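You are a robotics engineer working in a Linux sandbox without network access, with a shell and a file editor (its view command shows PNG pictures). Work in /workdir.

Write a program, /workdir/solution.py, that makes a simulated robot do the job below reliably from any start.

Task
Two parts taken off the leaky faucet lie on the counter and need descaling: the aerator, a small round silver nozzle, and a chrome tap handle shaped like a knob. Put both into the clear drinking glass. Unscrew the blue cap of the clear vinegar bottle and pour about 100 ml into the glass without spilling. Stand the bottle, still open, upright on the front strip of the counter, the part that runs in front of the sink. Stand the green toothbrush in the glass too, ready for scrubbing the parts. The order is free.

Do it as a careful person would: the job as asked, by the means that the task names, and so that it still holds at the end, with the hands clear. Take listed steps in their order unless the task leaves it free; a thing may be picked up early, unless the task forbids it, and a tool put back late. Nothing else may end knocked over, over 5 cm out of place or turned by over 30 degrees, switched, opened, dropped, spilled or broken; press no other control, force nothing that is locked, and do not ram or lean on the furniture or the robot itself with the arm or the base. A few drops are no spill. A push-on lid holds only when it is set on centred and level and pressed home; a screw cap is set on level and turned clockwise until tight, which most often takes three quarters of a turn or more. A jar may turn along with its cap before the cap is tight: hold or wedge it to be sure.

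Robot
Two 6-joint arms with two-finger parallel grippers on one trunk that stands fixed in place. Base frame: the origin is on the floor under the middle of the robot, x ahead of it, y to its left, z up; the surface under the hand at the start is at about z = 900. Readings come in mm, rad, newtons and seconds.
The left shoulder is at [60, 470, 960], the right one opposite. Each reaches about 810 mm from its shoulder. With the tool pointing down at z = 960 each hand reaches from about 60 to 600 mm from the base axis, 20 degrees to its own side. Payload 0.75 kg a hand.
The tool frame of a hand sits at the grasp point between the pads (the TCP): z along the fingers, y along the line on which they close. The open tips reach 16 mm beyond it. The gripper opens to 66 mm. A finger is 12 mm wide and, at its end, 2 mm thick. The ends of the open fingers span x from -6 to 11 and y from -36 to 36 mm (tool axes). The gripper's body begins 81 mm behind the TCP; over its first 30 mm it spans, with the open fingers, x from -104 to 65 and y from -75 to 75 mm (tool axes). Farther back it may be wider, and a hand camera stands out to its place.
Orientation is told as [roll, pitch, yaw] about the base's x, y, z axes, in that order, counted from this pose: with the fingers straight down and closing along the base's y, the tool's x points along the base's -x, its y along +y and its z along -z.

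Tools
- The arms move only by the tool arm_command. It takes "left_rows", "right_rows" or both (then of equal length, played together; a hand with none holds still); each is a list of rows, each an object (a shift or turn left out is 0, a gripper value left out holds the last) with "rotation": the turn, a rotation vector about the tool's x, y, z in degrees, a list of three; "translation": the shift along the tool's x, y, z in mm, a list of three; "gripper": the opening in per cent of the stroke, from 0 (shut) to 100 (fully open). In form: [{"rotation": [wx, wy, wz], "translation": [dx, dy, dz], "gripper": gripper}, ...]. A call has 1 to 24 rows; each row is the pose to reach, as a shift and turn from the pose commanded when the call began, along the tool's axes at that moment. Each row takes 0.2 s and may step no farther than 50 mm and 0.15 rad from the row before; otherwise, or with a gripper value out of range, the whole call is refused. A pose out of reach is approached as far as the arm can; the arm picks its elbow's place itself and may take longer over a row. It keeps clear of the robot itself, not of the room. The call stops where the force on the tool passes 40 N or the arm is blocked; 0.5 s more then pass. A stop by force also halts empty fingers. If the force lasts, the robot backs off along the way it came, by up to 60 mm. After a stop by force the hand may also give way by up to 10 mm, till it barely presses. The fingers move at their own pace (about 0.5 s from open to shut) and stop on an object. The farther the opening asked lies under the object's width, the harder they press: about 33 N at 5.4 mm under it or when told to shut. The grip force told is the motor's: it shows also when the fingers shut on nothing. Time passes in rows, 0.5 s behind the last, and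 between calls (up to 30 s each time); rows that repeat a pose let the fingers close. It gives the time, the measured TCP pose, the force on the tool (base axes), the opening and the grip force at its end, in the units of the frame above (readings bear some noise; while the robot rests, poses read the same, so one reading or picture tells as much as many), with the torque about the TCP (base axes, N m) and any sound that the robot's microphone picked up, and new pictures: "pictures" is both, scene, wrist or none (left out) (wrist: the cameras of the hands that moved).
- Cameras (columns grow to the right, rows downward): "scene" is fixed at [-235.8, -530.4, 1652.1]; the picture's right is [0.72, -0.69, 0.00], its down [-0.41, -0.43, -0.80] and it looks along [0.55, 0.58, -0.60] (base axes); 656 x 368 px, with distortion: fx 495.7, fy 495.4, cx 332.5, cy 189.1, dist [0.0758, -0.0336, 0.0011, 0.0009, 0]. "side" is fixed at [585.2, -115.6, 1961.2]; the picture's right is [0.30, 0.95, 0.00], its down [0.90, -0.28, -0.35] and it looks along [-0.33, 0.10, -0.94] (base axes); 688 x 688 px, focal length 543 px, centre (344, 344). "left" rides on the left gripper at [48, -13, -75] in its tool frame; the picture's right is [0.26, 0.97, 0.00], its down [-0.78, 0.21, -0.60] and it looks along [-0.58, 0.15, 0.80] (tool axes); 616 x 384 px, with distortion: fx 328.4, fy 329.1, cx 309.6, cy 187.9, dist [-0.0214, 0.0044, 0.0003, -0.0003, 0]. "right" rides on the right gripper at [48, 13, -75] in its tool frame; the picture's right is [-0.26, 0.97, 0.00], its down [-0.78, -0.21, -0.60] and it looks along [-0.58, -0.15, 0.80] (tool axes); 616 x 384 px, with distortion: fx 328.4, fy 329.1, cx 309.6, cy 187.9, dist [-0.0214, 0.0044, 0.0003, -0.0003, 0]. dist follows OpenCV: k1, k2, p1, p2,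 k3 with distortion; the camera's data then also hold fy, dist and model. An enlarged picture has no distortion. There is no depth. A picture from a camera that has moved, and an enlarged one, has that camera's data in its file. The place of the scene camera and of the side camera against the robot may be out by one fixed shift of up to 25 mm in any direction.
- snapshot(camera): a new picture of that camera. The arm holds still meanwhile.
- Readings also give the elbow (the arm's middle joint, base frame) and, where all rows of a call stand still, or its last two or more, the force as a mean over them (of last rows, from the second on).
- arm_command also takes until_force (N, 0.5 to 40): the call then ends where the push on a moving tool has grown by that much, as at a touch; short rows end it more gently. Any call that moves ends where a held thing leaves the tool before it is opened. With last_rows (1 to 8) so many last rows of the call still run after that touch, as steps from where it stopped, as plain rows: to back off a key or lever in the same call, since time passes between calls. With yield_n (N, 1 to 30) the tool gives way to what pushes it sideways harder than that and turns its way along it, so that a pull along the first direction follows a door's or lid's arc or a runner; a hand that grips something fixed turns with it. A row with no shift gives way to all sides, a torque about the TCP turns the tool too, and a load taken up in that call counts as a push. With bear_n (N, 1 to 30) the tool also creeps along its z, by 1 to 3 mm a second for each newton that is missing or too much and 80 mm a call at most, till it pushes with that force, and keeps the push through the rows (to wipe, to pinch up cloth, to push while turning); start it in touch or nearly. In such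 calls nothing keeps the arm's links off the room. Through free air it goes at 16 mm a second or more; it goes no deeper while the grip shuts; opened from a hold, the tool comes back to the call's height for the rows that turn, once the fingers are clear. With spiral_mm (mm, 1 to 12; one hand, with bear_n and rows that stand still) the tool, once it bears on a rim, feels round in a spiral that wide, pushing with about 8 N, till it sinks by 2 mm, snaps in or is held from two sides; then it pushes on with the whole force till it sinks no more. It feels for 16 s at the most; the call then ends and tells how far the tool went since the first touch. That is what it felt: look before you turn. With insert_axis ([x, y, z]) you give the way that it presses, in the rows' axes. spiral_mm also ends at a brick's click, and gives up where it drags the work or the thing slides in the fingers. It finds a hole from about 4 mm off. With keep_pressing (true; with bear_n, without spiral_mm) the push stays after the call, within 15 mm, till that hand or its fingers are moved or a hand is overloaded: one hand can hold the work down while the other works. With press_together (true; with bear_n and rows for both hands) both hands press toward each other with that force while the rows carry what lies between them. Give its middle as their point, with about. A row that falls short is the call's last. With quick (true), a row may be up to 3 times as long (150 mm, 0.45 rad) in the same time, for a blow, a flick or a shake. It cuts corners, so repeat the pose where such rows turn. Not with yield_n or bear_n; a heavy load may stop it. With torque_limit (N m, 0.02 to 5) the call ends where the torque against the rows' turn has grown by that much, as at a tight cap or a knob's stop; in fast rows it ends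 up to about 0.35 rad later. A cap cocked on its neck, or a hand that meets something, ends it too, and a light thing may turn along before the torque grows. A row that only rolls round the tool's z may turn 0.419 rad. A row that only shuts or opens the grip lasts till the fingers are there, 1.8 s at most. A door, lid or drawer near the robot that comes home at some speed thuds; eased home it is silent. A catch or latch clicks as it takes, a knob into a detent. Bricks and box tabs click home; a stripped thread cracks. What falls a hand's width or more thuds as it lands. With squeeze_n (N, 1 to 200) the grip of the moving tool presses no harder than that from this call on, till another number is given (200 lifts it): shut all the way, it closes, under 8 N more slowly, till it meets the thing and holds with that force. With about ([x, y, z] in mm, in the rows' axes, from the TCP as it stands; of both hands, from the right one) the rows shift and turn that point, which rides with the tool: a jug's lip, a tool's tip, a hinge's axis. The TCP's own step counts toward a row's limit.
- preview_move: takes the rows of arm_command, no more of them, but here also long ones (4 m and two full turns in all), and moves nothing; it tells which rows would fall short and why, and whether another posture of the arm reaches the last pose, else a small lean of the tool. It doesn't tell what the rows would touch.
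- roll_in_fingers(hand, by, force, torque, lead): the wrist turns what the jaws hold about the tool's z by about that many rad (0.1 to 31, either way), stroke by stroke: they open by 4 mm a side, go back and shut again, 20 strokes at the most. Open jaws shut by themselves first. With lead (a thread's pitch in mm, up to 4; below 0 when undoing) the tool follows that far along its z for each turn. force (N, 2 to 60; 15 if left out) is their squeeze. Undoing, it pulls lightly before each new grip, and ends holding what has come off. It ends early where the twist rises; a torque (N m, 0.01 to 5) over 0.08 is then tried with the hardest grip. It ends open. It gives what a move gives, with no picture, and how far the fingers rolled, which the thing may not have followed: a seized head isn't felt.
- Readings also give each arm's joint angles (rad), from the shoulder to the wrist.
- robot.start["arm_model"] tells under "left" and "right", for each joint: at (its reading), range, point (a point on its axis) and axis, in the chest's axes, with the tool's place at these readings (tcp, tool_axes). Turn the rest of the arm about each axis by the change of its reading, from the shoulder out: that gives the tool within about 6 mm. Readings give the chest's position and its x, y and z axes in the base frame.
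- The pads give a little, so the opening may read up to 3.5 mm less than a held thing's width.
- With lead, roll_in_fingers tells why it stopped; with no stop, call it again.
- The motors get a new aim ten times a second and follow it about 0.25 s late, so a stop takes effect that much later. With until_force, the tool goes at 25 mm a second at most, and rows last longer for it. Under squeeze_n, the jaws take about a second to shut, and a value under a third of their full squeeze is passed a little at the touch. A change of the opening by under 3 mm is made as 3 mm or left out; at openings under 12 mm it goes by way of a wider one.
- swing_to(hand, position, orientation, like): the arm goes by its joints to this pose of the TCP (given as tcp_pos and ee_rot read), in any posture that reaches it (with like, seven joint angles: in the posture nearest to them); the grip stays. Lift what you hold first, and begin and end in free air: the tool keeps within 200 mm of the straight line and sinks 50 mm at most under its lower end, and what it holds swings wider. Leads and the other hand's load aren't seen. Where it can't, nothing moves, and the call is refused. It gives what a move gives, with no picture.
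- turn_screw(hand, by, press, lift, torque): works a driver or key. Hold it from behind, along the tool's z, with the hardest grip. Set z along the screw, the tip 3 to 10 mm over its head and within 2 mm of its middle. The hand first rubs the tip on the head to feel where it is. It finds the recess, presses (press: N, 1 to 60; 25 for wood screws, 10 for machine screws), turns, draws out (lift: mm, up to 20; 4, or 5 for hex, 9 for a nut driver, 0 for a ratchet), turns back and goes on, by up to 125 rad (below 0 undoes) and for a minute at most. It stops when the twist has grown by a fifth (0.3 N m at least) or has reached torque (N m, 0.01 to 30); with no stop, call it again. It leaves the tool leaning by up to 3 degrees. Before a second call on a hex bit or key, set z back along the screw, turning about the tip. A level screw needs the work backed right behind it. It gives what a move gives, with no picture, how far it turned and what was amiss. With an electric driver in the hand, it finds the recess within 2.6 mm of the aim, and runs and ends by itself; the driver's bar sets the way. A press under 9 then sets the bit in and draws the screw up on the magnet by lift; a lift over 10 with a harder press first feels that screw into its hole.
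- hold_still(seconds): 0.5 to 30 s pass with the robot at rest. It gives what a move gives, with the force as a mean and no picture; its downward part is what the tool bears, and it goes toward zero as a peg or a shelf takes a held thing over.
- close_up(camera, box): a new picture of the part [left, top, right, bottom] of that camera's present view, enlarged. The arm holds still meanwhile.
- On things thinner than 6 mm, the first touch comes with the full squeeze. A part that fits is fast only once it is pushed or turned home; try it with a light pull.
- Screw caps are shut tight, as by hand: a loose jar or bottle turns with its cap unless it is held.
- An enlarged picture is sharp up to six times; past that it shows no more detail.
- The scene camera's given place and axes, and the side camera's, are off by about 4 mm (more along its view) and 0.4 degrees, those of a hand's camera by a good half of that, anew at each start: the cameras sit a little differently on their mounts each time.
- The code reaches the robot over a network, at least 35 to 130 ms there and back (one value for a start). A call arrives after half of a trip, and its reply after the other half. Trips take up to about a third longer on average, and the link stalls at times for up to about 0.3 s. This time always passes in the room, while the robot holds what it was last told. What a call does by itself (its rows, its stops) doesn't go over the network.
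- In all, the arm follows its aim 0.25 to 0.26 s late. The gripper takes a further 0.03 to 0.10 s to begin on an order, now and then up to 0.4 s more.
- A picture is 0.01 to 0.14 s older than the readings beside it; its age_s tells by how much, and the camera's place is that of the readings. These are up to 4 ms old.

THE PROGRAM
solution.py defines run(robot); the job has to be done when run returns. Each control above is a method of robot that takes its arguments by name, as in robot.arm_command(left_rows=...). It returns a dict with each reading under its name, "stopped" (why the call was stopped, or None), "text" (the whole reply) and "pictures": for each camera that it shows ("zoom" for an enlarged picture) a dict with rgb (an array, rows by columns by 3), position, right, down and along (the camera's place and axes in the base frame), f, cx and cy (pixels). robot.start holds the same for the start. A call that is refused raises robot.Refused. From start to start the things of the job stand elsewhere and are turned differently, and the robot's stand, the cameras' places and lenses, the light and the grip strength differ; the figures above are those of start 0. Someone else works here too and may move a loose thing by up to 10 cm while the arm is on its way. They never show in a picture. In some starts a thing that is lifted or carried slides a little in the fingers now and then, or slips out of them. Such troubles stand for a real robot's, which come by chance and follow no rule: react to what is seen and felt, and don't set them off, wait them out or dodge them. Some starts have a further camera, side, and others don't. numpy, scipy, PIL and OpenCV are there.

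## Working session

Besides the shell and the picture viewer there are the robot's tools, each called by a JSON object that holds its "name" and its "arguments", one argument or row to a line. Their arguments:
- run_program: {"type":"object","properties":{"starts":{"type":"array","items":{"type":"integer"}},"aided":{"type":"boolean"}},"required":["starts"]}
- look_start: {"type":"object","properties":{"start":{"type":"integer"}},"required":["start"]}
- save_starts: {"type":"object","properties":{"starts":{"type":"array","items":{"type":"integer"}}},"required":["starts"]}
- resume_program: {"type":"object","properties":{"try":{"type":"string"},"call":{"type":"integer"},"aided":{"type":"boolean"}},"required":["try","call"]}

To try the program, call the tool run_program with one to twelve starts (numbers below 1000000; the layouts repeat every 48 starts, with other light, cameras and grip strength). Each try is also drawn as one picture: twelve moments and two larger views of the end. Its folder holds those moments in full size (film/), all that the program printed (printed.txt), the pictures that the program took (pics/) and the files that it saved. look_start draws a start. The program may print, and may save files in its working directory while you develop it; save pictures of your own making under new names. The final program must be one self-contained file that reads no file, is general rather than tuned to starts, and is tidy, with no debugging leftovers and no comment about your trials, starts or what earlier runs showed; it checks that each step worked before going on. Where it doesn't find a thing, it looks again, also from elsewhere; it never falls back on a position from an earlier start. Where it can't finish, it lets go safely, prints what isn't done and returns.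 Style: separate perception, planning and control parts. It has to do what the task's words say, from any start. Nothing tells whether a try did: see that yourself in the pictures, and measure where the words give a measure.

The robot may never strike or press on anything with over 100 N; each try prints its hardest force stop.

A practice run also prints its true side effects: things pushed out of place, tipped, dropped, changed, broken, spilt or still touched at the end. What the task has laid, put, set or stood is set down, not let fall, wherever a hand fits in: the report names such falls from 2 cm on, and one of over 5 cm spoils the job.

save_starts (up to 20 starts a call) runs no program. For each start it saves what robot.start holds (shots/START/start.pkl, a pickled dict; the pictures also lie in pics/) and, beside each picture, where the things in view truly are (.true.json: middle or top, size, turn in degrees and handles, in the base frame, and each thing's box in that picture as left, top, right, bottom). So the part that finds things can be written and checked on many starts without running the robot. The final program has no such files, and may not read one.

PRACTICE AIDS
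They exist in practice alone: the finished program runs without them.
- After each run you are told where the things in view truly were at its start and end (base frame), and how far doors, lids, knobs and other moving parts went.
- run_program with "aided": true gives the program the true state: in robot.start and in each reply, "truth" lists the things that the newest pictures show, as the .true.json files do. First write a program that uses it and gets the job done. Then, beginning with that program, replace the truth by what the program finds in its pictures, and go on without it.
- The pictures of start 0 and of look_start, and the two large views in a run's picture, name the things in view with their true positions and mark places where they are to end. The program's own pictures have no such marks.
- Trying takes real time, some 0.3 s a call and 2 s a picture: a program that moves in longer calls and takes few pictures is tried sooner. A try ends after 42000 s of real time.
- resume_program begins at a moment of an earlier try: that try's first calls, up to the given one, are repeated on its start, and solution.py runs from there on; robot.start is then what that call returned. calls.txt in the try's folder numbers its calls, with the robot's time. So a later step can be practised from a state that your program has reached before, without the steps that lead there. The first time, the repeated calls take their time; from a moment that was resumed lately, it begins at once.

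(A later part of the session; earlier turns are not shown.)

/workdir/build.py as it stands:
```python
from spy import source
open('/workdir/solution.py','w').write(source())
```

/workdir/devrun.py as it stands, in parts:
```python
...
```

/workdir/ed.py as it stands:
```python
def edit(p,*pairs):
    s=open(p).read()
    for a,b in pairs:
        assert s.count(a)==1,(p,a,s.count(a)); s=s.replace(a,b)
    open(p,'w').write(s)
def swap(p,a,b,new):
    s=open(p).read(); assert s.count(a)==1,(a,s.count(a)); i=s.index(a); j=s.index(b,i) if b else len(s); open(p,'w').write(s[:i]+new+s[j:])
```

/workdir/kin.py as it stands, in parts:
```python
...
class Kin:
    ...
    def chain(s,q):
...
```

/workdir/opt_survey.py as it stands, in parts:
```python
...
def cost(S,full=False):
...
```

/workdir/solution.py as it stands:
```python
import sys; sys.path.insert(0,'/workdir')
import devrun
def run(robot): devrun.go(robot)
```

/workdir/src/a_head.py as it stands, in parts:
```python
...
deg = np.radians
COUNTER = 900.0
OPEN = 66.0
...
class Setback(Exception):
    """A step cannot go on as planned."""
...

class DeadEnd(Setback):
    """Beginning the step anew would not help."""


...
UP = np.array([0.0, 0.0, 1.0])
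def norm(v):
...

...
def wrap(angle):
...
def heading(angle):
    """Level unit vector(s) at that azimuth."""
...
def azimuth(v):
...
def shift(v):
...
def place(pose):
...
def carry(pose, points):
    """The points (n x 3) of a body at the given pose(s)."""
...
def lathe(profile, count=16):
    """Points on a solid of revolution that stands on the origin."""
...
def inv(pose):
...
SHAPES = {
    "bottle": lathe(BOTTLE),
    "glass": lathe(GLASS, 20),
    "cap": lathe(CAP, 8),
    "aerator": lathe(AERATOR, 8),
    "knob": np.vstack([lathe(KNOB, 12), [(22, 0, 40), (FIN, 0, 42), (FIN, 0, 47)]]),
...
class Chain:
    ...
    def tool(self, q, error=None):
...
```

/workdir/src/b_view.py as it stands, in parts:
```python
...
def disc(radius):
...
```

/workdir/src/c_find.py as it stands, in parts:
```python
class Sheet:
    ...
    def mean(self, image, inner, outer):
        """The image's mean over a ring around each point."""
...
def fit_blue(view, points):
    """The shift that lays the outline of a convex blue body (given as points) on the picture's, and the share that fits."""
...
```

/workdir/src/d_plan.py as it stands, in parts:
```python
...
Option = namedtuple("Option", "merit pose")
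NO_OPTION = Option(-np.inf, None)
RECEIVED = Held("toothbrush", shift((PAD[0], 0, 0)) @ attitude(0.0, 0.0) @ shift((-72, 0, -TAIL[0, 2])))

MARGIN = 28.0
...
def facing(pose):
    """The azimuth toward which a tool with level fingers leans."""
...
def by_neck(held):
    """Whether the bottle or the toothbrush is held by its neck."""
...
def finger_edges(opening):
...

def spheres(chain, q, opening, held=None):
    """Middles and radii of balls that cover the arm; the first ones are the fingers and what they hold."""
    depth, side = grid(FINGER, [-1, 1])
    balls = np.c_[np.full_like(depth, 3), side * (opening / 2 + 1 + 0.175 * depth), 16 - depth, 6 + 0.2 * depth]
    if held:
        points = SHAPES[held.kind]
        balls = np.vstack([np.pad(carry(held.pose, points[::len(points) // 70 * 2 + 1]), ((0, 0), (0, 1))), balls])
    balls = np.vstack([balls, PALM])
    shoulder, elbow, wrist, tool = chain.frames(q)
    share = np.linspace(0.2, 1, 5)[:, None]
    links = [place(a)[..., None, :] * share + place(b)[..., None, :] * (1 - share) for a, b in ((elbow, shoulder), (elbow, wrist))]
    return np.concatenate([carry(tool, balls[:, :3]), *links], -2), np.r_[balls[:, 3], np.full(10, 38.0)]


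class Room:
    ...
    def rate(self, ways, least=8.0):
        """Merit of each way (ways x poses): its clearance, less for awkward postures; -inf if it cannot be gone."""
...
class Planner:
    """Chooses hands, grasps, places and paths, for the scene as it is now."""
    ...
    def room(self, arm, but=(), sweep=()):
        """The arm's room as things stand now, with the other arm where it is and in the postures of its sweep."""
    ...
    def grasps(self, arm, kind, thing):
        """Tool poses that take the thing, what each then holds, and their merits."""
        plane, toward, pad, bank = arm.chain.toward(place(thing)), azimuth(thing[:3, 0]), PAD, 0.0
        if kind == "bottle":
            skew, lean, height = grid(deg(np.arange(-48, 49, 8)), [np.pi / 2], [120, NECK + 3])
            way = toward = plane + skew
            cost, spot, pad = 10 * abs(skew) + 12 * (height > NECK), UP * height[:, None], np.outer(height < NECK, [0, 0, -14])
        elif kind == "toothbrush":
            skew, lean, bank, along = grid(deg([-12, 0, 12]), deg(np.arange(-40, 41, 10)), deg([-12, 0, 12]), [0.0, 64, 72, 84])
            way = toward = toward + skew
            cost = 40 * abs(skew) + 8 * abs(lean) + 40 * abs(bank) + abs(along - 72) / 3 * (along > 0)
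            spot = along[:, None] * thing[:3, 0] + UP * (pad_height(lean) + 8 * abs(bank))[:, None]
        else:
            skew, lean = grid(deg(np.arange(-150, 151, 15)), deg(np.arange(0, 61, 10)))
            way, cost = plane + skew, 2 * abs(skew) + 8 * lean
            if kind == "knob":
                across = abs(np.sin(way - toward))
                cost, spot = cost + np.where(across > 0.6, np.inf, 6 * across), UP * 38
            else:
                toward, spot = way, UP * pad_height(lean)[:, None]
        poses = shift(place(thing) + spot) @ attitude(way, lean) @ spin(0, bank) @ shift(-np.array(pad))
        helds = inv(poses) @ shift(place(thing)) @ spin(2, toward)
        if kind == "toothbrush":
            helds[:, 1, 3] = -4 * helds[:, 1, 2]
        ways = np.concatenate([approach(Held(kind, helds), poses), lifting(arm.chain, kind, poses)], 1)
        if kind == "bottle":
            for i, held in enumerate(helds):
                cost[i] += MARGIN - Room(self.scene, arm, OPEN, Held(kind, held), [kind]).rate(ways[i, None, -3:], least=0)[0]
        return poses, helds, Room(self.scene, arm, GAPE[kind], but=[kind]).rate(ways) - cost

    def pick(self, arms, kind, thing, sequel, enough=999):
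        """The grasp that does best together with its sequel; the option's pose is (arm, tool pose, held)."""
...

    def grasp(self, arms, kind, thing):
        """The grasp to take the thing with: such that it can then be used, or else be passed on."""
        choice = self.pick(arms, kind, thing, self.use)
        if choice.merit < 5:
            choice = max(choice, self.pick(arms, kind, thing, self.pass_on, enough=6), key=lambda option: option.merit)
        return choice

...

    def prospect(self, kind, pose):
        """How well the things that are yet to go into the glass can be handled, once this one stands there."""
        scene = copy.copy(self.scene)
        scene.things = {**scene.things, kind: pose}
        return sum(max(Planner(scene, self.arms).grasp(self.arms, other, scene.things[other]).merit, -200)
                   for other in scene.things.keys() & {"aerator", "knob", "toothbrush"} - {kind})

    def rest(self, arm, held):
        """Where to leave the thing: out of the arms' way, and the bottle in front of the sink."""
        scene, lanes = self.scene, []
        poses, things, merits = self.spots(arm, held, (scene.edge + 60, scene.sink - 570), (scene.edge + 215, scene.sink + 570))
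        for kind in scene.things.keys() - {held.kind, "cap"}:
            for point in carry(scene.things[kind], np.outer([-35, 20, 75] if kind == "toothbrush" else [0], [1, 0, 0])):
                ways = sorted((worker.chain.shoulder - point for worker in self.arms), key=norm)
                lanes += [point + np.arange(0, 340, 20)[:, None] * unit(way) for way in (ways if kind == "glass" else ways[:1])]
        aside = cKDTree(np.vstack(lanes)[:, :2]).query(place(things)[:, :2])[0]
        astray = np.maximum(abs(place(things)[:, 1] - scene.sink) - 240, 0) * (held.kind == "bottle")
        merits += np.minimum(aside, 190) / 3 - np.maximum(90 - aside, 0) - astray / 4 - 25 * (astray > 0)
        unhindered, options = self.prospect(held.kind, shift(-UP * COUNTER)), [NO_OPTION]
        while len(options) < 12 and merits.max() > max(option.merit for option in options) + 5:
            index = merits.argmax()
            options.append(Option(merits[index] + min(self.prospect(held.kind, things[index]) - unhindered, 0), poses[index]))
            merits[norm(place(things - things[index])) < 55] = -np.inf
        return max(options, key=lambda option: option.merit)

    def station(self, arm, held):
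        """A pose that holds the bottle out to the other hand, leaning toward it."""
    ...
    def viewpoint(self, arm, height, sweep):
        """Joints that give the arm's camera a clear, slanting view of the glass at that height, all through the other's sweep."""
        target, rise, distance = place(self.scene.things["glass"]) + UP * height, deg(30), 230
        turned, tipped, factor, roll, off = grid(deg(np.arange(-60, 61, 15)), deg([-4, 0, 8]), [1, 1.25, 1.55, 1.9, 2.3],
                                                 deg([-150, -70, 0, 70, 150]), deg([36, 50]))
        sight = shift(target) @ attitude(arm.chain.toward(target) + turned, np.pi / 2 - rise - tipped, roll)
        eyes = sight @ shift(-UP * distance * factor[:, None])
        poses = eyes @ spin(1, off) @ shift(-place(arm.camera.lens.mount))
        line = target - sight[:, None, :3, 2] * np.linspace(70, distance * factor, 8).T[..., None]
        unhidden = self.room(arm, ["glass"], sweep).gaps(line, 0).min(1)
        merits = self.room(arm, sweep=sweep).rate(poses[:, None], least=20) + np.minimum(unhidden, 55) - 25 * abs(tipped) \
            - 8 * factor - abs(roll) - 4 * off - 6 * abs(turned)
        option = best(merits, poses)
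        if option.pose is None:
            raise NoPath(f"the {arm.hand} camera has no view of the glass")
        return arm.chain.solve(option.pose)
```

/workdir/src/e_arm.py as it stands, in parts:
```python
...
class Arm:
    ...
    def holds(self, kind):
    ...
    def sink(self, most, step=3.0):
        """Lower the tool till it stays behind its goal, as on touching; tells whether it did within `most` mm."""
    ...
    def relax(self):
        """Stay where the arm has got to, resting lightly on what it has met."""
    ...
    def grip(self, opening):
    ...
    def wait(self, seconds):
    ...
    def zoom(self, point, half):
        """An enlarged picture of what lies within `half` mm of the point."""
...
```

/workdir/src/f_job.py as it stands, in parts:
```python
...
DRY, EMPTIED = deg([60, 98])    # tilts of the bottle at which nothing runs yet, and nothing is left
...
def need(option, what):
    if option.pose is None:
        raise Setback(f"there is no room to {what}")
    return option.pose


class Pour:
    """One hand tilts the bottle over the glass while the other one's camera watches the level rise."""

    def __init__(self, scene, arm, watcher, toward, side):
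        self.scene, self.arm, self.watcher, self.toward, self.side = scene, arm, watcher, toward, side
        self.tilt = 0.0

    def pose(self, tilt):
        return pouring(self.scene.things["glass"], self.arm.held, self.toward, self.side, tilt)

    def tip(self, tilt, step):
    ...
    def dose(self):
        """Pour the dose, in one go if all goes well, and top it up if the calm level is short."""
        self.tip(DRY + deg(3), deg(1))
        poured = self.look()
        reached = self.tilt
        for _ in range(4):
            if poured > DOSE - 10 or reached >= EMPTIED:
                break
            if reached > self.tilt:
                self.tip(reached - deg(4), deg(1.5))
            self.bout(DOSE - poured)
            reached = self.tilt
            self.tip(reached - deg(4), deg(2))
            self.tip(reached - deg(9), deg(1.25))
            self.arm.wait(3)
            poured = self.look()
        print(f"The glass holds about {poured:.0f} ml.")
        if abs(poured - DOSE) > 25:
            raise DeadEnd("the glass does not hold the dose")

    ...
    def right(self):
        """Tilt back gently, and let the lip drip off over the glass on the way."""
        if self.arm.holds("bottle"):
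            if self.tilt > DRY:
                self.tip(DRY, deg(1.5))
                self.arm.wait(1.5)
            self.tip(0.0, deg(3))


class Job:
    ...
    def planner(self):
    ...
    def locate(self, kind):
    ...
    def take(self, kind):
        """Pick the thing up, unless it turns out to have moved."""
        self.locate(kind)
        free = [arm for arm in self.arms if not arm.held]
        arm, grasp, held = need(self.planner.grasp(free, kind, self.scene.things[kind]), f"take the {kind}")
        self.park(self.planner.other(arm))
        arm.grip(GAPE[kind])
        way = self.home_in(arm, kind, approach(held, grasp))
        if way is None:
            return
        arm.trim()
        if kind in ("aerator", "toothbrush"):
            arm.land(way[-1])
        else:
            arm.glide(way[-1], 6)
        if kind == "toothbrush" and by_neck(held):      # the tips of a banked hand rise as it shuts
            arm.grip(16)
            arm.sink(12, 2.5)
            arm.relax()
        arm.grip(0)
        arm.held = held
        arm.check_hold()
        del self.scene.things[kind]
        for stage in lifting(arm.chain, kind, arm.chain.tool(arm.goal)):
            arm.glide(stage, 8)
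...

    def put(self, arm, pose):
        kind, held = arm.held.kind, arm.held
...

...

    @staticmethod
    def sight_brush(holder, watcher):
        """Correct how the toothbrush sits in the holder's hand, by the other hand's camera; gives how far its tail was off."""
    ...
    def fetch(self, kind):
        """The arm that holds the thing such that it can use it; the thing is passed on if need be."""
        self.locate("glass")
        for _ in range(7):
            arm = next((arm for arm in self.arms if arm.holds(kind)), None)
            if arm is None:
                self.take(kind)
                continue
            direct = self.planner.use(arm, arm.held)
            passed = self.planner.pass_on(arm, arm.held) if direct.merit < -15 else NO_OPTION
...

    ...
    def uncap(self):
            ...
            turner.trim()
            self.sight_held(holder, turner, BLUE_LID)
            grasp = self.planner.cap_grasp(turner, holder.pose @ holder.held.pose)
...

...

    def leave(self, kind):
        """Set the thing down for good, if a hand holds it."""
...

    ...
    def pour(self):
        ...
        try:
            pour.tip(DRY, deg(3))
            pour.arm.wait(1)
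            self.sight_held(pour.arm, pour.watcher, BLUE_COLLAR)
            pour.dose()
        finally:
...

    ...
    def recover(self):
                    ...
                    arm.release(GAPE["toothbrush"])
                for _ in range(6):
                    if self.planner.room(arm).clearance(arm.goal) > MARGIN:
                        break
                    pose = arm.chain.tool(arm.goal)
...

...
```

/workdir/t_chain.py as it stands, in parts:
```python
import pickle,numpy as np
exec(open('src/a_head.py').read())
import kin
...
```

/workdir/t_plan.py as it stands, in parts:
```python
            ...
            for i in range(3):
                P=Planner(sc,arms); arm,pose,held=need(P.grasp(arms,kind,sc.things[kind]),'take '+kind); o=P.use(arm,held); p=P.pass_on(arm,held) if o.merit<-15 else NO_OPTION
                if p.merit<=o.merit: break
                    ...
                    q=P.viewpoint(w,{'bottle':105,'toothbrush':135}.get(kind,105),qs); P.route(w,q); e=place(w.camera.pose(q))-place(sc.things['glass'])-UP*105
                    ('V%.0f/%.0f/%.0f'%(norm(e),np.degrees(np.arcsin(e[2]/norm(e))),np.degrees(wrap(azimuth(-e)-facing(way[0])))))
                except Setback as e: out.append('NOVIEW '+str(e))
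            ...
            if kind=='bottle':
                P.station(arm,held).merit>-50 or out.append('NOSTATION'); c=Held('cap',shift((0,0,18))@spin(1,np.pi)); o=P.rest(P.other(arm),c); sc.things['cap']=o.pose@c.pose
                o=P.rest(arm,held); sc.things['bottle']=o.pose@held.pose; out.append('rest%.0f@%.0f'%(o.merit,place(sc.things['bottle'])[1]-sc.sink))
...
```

```bash
cd /workdir && export OMP_NUM_THREADS=1 OPENBLAS_NUM_THREADS=1 && for r in runs/033*; do ./lg $(basename $r) "^#[0-9]* pour" "drop aer" | grep -o "fit_blue.*" | head -2 | tr '\n' ' ' | sed 's/fit_blue -> //g'; echo; done; python - <<'E'
from ed import *
edit('src/a_head.py',('''class DeadEnd(Setback):''','''class NoRoom(Setback):
    """The planner sees no way to do something."""


class DeadEnd(Setback):'''))
edit('src/d_plan.py',
('''abs(along - 72) / 3 * (along > 0)
''','''abs(along - 72) / 3 * (along > 0)
            cost[(along > 0) & (bank != 0)] = np.inf    # banked fingertips ride over the thin neck
'''),
('''        scene = copy.copy(self.scene)
        scene.things = {**scene.things, kind: pose}
        return sum(max(Planner(scene, self.arms).grasp(self.arms, other, scene.things[other]).merit, -200)
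                   for other in scene.things.keys() & {"aerator", "knob", "toothbrush"} - {kind})
''','''        waiting = self.scene.things.keys() - {kind, "glass", "cap", None if self.scene.capped else "bottle"}
        return sum(max(self.grasp_if(other, kind, pose).merit, -200) for other in waiting)
'''),
('''    def prospect(self, kind, pose):
''','''    def grasp_if(self, kind, other, pose):
        """The grasp of one thing, supposing that another stood at about that pose."""
        scene = copy.copy(self.scene)
        scene.things = {**scene.things, other: pose}
        scene.clutter = np.vstack([scene.clutter, *carry(shift(14 * heading(deg([0, 90, 180, 270]))) @ pose, SHAPES[other])])
        return Planner(scene, self.arms).grasp(self.arms, kind, scene.things[kind])

    def blocker(self, kind):
        """The thing that would best be moved aside, so that this one can be taken; None if that would not help."""
        movable = self.scene.things.keys() - {kind, "glass", "cap"}
        options = [Option(self.grasp_if(kind, other, NOWHERE).merit, other) for other in movable]
        return max([NO_OPTION, *options], key=lambda option: option.merit).pose

    def prospect(self, kind, pose):
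'''),
('self.prospect(held.kind, shift(-UP * COUNTER))','self.prospect(held.kind, NOWHERE)'),
('''NO_OPTION = Option(-np.inf, None)
''','''NO_OPTION = Option(-np.inf, None)
NOWHERE = shift(-UP * COUNTER)
'''),
('''def spheres(chain, q, opening, held=None):''','''def shown(lens, poses, points):
    """The share of the points that a hand's camera sees, past its own open fingers, from each tool pose."""
    field, edges = np.ones(lens.size[::-1], np.float32), finger_edges(OPEN)
    for finger in (edges[edges[:, 1] > 0], edges[edges[:, 1] < 0]):
        cv2.fillConvexPoly(field, cv2.convexHull(lens.pixels(carry(inv(lens.mount), finger)).astype(np.int32)), 0)
    pixels = lens.pixels(carry(inv(poses @ lens.mount), points)).astype(np.float32)
    return cv2.remap(cv2.erode(field, disc(6)), pixels, None, cv2.INTER_NEAREST).mean(1)


def spheres(chain, q, opening, held=None):'''),
('''        merits = self.room(arm, sweep=sweep).rate(poses[:, None], least=20) + np.minimum(unhidden, 55) - 25 * abs(tipped) \\
            - 8 * factor - abs(roll) - 4 * off - 6 * abs(turned)
''','''        column = place(self.scene.things["glass"]) + lathe(np.array([(15, 31.0), (height, 36.0), (height + 90, 15.0)]), 8)
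        merits = self.room(arm, sweep=sweep).rate(poses[:, None], least=20) + np.minimum(unhidden, 55)
        merits += 80 * shown(arm.camera.lens, poses, column) - 25 * abs(tipped) - 8 * factor - abs(roll) - 4 * off - 6 * abs(turned)
'''),
('deg([36, 50])','deg([36, 43, 50])'))
edit('src/f_job.py',
('raise Setback(f"there is no room to {what}")','raise NoRoom(f"there is no room to {what}")'),
('''        if kind == "toothbrush" and by_neck(held):      # the tips of a banked hand rise as it shuts
            arm.grip(16)
            arm.sink(12, 2.5)
            arm.relax()
''',''),
('''        self.locate("glass")
        for _ in range(7):
            arm = next((arm for arm in self.arms if arm.holds(kind)), None)
            if arm is None:
                self.take(kind)
                continue
''','''        for other in {arm.held.kind for arm in self.arms if arm.held} - {kind}:
            self.leave(other)
        self.locate("glass")
        for _ in range(7):
            arm = next((arm for arm in self.arms if arm.holds(kind)), None)
            if arm is None:
                self.take_or_make_room(kind)
                continue
'''),
('''    def put(self, arm, pose):''','''    def take_or_make_room(self, kind):
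        try:
            self.take(kind)
        except NoRoom:
            blocker = self.planner.blocker(kind)
            if blocker is None:
                raise
            self.take(blocker)
            self.leave(blocker)

    def put(self, arm, pose):'''),
('''        for _ in range(4):
            try:
                step(*things)''','''        for _ in range(6):
            try:
                step(*things)'''),
('''        free = [arm for arm in self.arms if not arm.held]
        arm, grasp, held = need(self.planner.grasp(free, kind, self.scene.things[kind]), f"take the {kind}")
''','''        arm, grasp, held = need(self.planner.grasp(kind), f"take the {kind}")
'''))
edit('src/d_plan.py',
('''    def grasp(self, arms, kind, thing):''','''    def grasp(self, kind):'''),
('''        choice = self.pick(arms, kind, thing, self.use)
        if choice.merit < 5:
            choice = max(choice, self.pick(arms, kind, thing,''','''        thing = self.scene.things[kind]
        choice = self.pick(self.arms, kind, thing, self.use)
        if choice.merit < 5:
            choice = max(choice, self.pick(self.arms, kind, thing,'''),
('.grasp(self.arms, kind, scene.things[kind])','.grasp(kind)'))
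edit('t_plan.py',("P=Planner(sc,arms); arm,pose,held=need(P.grasp(arms,kind,sc.things[kind]),'take '+kind)","""P=Planner(sc,arms); ch=P.grasp(kind)
                if ch.pose is None:
                    b=P.blocker(kind); out.append('BLOCK:%s'%b)
                    if b:
                        a2,p2,h2=need(P.grasp(b),'take '+b); del sc.things[b]; sc.things[b]=need(Planner(sc,arms).rest(a2,h2),'rest')@h2.pose; P=Planner(sc,arms); ch=P.grasp(kind)
                arm,pose,held=need(ch,'take '+kind)"""),
("                    ('V%.0f/%.0f/%.0f'%(norm(e),np.degrees(np.arcsin(e[2]/norm(e))),np.degrees(wrap(azimuth(-e)-facing(way[0])))))",
"                    hh={'toothbrush':135}.get(kind,105); out.append('V%.0f/%.0f/%.0f'%(norm(e),np.degrees(wrap(azimuth(-e)-facing(way[0]))),100*shown(w.camera.lens,w.chain.tool(q)[None],place(sc.things['glass'])+lathe(np.array([(15,31.),(hh,36.),(hh+90,15.)]),8))[0]))"),
("P.station(arm,held).merit>-50 or out.append('NOSTATION');","sc.capped=False; P.station(arm,held).merit>-50 or out.append('NOSTATION');"))
E
(timeout 570 python t_plan.py $(seq 0 2 47) > o0.txt 2>&1 & timeout 570 python t_plan.py $(seq 1 2 47) > o1.txt 2>&1; wait); cat o0.txt o1.txt | sort -n | sed 's/ s[0-9/]* / /g; s/ r[0-9/]* / /; s/\[.*\] g[-0-9]*//; s/ae:/a/;s/kn:/k/;s/to:/t/;s/bo:/b/;s/rest/R/' | cut -c1-150
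```

```text
([6.64, -0.79, -5.32] 0.833) ([-3.46, 2.86, 0.67] 0.611) 
([1.0, 0.87, -2.07] 0.7) ([-5.39, 6.07, -0.14] 0.622) 
([-6.21, 2.86, 4.76] 0.789) ([-18.54, 18.24, -0.11] 0.611) 
([-3.12, -0.62, -2.77] 0.711) ([-6.69, -2.7, -0.88] 0.622) 
([0.39, 4.27, 0.96] 0.733) ([-9.71, 5.53, 0.32] 0.6) 
([2.3, -1.19, -3.84] 0.756) ([-2.18, 4.22, -0.43] 0.6) 
([-1.66, 0.2, -2.12] 0.6) ([-2.43, 7.8, -1.08] 0.6) 
([2.05, -0.4, -2.61] 0.722) ([-3.03, 3.08, 0.15] 0.611) 
([1.37, -3.69, 0.44] 0.933) ([-7.8, -0.35, 0.54] 0.6) 
([-7.03, -10.26, -7.31] 0.6) ([-21.98, -14.92, 0.74] 0.6) 
0  6s bl 28/22 V230/78/100 R50@180 ar 28/20 V288/-117/100 kr 15/21 V288/-117/100 tl 16/18 V246/112/100
1  5s bl 18/27 V230/98/100 R86@210 ar 22/18 V230/-109/100 kr 21/18 V230/-139/100 tl 22/28 V246/109/100
2  5s bl 28/27 V230/94/100 R74@240 ar 24/14 V230/-104/100 kl 17/21 V230/134/100 tl 22/28 V245/104/100
3  5s bl 28/17 V230/59/100 R60@120 ar 28/19 V288/-113/100 kr 19/21 V288/-113/100 tl 21/18 V246/103/100
4  4s bl 28/6 V230/71/100 R79@120 ar 22/19 V230/-109/100 kr 22/19 V230/-109/100 tl 22/27 V246/109/100
5  8s bl 26/26 V230/90/100 R48@-0 ar 27/16 V230/-115/100 kr 19/16 V288/-130/100 tl 24/15 V245/135/100
6  5s bl 15/27 V230/99/100 R80@240 ar 28/18 V230/-109/100 kr 19/19 V230/-124/100 tl 22/28 V246/109/100
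7  12s bl 28/27 V230/96/100 R26@120 ar 27/18 V230/-106/100 kr 16/19 V230/-106/100 tl 15/7 V245/126/100
8  5s bl 28/5 V230/73/100 R83@120 ar 26/20 V230/-112/100 kr 20/21 V230/-112/100 tl 22/26 V246/97/100
9  6s bl 28/25 V230/99/100 R80@150 ar -48/21 V230/-123/100 kr 20/23 V230/-123/100 tl 22/28 V246/153/100
10  4s bl 28/25 V230/90/100 R85@240 ar 27/18 V230/-114/100 kr 18/18 V230/-114/100 tl 28/20 V245/99/100
11  4s bl 15/26 V230/109/100 R91@180 ar 28/22 V230/-134/100 kr 20/23 V230/-134/100 tl 22/28 V246/164/100
12  6s br 28/26 V230/-84/100 R67@-60 ar 24/15 V288/-109/100 kr 15/19 V230/-139/100 tl 26/20 V245/109/100
13  9s bl 28/9 V287/64/100 R46@210 ar 18/-9 V288/-102/100 kr 11/14 V288/-102/100 PASS-17l  tr -inf/15 V302/-102/100
14  9s br 16/27 V230/-91/100 R59@-60 ar 28/18 V230/-117/100 kr 17/19 V230/-117/100 PASS-25l  tr -inf/15 V302/-112/100
15  9s PASS-2l br 28/26 V230/-94/100 R18@30 ar 27/16 V230/-104/100 kr 16/21 V230/-119/100 tl 22/-4 V246/109/100
16  10s bl 27/27 V230/95/100 R28@150 ar 24/15 V230/-105/100 kl 17/19 V230/120/100 tl 17/22 V246/95/100
17  3s bl 28/16 V230/67/100 R60@150 ar 28/22 V288/-121/100 kr 16/22 V288/-121/100 tl 24/12 V246/121/100
18  18s PASS-18l br 28/10 V230/-68/100 R46@-150 ar 19/-29 V288/-107/100 kr 12/1 V288/-107/100 PASS-25l  tr -inf/8 V302/-97/100
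19  10s PASS-5l br 28/23 V357/-143/100 R34@-30 ar -30/21 V230/-101/100 kr 19/20 V437/-116/100 PASS-14l  tr -inf/19 V302/-101/100
20  5s br -14/27 V288/-55/100 R38@0 ar 27/18 V357/-95/100 kr 15/19 V357/-95/100 PASS-13l  tr -inf/18 V371/-95/100
21  3s bl 28/22 V230/75/100 R76@240 ar 24/20 V230/-99/100 kr 10/21 V230/-99/100 tl -6/19 V246/114/100
22  7s bl 28/7 V230/69/100 R43@240 ar 25/17 V357/-107/100 kr 14/21 V357/-107/100 tl 22/15 V245/102/100
23  4s bl 18/7 V230/75/100 R91@180 ar 27/20 V230/-129/100 kr 21/20 V230/-129/100 tl 22/27 V246/99/100
24  6s bl 28/19 V230/56/100 R59@90 ar 24/16 V288/-109/100 kr 11/21 V288/-109/100 tl 16/19 V246/104/100
25  6s bl 28/24 V230/92/100 R60@180 ar 28/19 V230/-101/100 kr 18/21 V288/-116/100 tl 10/20 V246/106/100
26  5s bl 28/26 V230/92/100 R87@240 ar 28/18 V230/-117/100 kr 22/18 V230/-117/100 tl 22/28 V246/102/100
27  6s br 28/27 V357/-79/100 R57@30 ar 27/20 V437/-90/100 kr 19/21 V437/-90/100 PASS-14l  tr -inf/19 V453/-90/100
28  8s bl 11/27 V230/97/100 R12@180 ar 26/18 V287/-107/100 kr 14/20 V287/-107/100 PASS-14l  tr -inf/18 V304/-107/100
29  5s bl 28/25 V230/100/100 R91@240 ar -4/22 V230/-124/100 kr 19/21 V230/-124/100 tl 22/28 V246/154/100
30  5s bl 28/11 V230/56/100 R40@180 ar 24/18 V288/-109/100 kr 16/17 V288/-124/100 tl 22/10 V245/109/100
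31  6s bl 28/22 V230/77/100 R67@240 ar 28/19 V230/-102/100 kr 19/21 V288/-117/100 tl 22/24 V246/107/100
32  19s bl 28/6 V230/149/100 R15@240 ar 24/20 V230/-111/100 PASS-16l kr 19/21 V230/-126/100 tl 22/27 V246/96/100
33  3s bl 28/5 V230/75/100 R52@180 ar 28/20 V230/-113/100 kr 19/20 V230/-113/100 tl -5/20 V246/103/100
34  8s bl 25/22 V230/75/100 R71@180 ar 27/19 V230/-99/100 kr 16/19 V288/-114/100 tl 22/28 V246/99/100
35  98s bl 13/27 V287/83/100 R29@240 PASS-15r al 25/17 V230/109/100 kl 13/17 V230/109/100 tl 21/19 V245/104/98
36  7s br 28/27 V287/-83/100 R60@30 ar 25/19 V230/-109/100 kr 17/20 V230/-139/100 tl 24/13 V246/119/100
37  7s bl 28/25 V230/89/100 R60@210 ar 28/17 V230/-98/100 kr 14/21 V230/-98/100 tl 16/24 V246/98/100
38  4s bl 24/26 V230/87/100 R46@210 ar 24/13 V230/-96/100 kr 14/18 V288/-111/100 tl 22/8 V245/101/100
39  8s PASS-1l br 28/27 V230/-56/98 R49@-30 ar 25/18 V288/-111/100 kr 20/19 V288/-111/100 PASS-22l  tr -inf/14 V302/-106/100
40  15s PASS-1ln bl 28/27 V230/98/100 R76@240 PASS-8r al 26/24 V230/157/100 kl 17/20 V230/112/100 tl 20/21 V302/112/100
41  6s PASS-13ln br 28/21 V288/-50/100 R78@-240 ar 18/3 V288/-90/100 kr 11/18 V357/-105/100 PASS-18l  tr -inf/16 V302/-90/100
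42  7s br 28/27 V287/-87/100 R59@-240 ar 28/19 V288/-113/100 kr 19/21 V230/-143/100 tl 22/27 V246/98/100
43  6s bl 28/25 V230/97/100 R85@240 ar 28/21 V230/-121/100 kr 20/21 V230/-121/100 tl 22/28 V245/151/100
44  6s bl 28/25 V230/101/100 R91@120 ar 28/21 V230/-125/100 kr 21/23 V230/-125/100 tl 15/28 V246/155/100
45  6s bl 28/26 V230/103/100 R81@120 ar 28/21 V230/-128/100 kr 19/21 V230/-128/100 tl 24/25 V245/158/100
46  5s bl 13/27 V230/95/100 R31@120 ar 28/19 V230/-106/100 kr 18/19 V230/-136/100 tl 15/24 V245/136/100
47  7s br 3/27 V287/-87/100 R31@120 ar 28/21 V357/-113/100 kr 20/21 V357/-113/100 tl 10/9 V246/118/100
```

```bash
cd /workdir && export OMP_NUM_THREADS=1 OPENBLAS_NUM_THREADS=1 && python - <<'E'
from ed import *
swap('src/f_job.py','''    @staticmethod
    def sight_held(''','    def leave(','')
edit('src/f_job.py',
('''class Pour:
''','''def sight_bottle(holder, watcher, blue):
    """The hold that the bottle is seen in by the other hand's camera, going by that blue part of its top."""
    bottle = holder.pose @ holder.held.pose
    points = carry(bottle, blue)
    moved, share = fit_blue(watcher.zoom(points.mean(0), 55), points)
    if share < 0.35:
        raise Setback("the bottle's top is not to be seen")
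    return Held("bottle", inv(holder.pose) @ shift(moved) @ bottle)


class Pour:
'''),
('''        self.tilt = 0.0

''','''        self.held, self.tilt = arm.held, 0.0

'''),
('self.arm.held, self.toward, self.side, tilt)','self.held, self.toward, self.side, tilt)'),
('''        self.tip(DRY + deg(3), deg(1))
''','''        self.tip(DRY, deg(3))
        self.arm.wait(1)
        self.held = sight_bottle(self.arm, self.watcher, BLUE_COLLAR)
        self.tip(DRY + deg(3), deg(3))
'''),
('''            pour.tip(DRY, deg(3))
            pour.arm.wait(1)
            self.sight_held(pour.arm, pour.watcher, BLUE_COLLAR)
''',''),
('self.sight_held(holder, turner, BLUE_LID)','holder.held = sight_bottle(holder, turner, BLUE_LID)'),
('''            self.tip(0.0, deg(3))''','''            self.held = self.arm.held
            self.tip(0.0, deg(3))'''))
E
(timeout 570 python t_plan.py $(seq 48 2 143) > o0.txt 2>&1 & timeout 570 python t_plan.py $(seq 49 2 143) > o1.txt 2>&1; wait); cat o0.txt o1.txt | wc -l; cat o0.txt o1.txt | sort -n | grep "FAIL\|BLOCK\|NO\|Error" | sed 's/ s[0-9/]* / /g; s/ r[0-9/]* / /; s/\[.*\] g[-0-9]*//; s/ V[-0-9/]*//g' | cut -c1-190
```

```text
96
115 aerator 5s PASS-5l bo:r 28/23 rest47@-60 BLOCK:None FAIL there is no room to take aerator kn:r 19/20 PASS-17l  to:r -inf/19
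```

```bash
cd /workdir && python build.py && python -c "import solution" && wc solution.py
```

```text
 2006 11760 98173 solution.py
```

{"name": "run_program", "arguments": {
  "starts": [26,69]
}}

```text
start 26: the program ran to its end; ended at 649 s after 535 calls; force stops 0; side effects: none; picture: runs/034_start26/film.png
truly, at the start (base frame, mm): aerator middle [456.0, -256.0, 905.0], turned -82.0 degrees; glass middle [442.0, -16.0, 955.0], turned -175.0 degrees; cold tap handle middle [450.0, -111.0, 924.0], turned -135.0 degrees; vinegar bottle middle [431.0, 152.0, 1009.0], turned 107.0 degrees; counter front strip top [435.0, -50.0, 900.0], turned -90.0 degrees; toothbrush middle [375.0, 401.0, 908.0], turned 97.0 degrees; vinegar bottle cap middle [431.0, 152.0, 1113.0], turned 107.0 degrees; scrubbing brush middle [610.0, 519.0, 942.0], turned -87.0 degrees
truly, at the end (base frame, mm): aerator middle [452.0, -8.0, 921.0], turned -59.0 degrees; glass middle [442.0, -16.0, 955.0], turned -175.0 degrees; cold tap handle middle [544.0, 70.0, 916.0], turned -76.0 degrees; vinegar bottle middle [504.0, 192.0, 1009.0], turned 112.0 degrees; counter front strip top [435.0, -50.0, 900.0], turned -90.0 degrees; toothbrush middle [458.0, -34.0, 1011.0], turned -51.0 degrees
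truly, parts that move: right unit drawer slides from 0 (shut) to 495 (open) mm: 0 at the start, 0 to 0 on the way, 0 at the end; right sink cupboard door turns from 0 (shut) to 100 (open) degrees: 0 at the start, 0 to 0 on the way, 0 at the end; top left unit drawer slides from 0 (shut) to 495 (open) mm: 0 at the start, 0 to 0 on the way, 0 at the end; second left unit drawer slides from 0 (shut) to 495 (open) mm: 0 at the start, 0 to 0 on the way, 0 at the end
The glass holds about 108 ml.
Setback: the right arm stopped: stopped (right hand): the held thing left the tool; the commanded pose is now the measured one.
Setback: the knob is nowhere to be seen.
Not done: putting the tap handle into the glass.

start 69: the program ran to its end; ended at 471 s after 400 calls; force stops 0; side effects: none; picture: runs/034_start69/film.png
truly, at the start (base frame, mm): aerator middle [360.0, -25.0, 905.0], turned 149.0 degrees; glass middle [457.0, -53.0, 955.0], turned 134.0 degrees; cold tap handle middle [454.0, -151.0, 924.0], turned 166.0 degrees; vinegar bottle middle [422.0, 113.0, 1009.0], turned -91.0 degrees; counter front strip top [385.0, -50.0, 900.0], turned -90.0 degrees; toothbrush middle [499.0, 387.0, 908.0], turned 170.0 degrees; scrubbing brush middle [560.0, 506.0, 942.0], turned -87.0 degrees; vinegar bottle cap middle [422.0, 113.0, 1113.0], turned -91.0 degrees
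truly, at the end (base frame, mm): aerator middle [461.0, -51.0, 921.0], turned 145.0 degrees; glass middle [457.0, -53.0, 955.0], turned 134.0 degrees; cold tap handle middle [458.0, -52.0, 940.0], turned -160.0 degrees; vinegar bottle middle [458.0, 189.0, 1009.0], turned -81.0 degrees; counter front strip top [385.0, -50.0, 900.0], turned -90.0 degrees; toothbrush middle [470.0, -69.0, 1011.0], turned -106.0 degrees
truly, parts that move: right unit drawer slides from 0 (shut) to 495 (open) mm: 0 at the start, 0 to 0 on the way, 0 at the end; spout outlet turns from 0 (shut) to 0 (open) degrees: 0 at the start, 0 to 0 on the way, 0 at the end; swing spout turns from -60 (shut) to 60 (open) degrees: 17 at the start, 17 to 17 on the way, 17 at the end; top left unit drawer slides from 0 (shut) to 495 (open) mm: 0 at the start, 0 to 0 on the way, 0 at the end; second left unit drawer slides from 0 (shut) to 495 (open) mm: 0 at the start, 0 to 0 on the way, 0 at the end
The glass holds about 101 ml.
The job is done.
```

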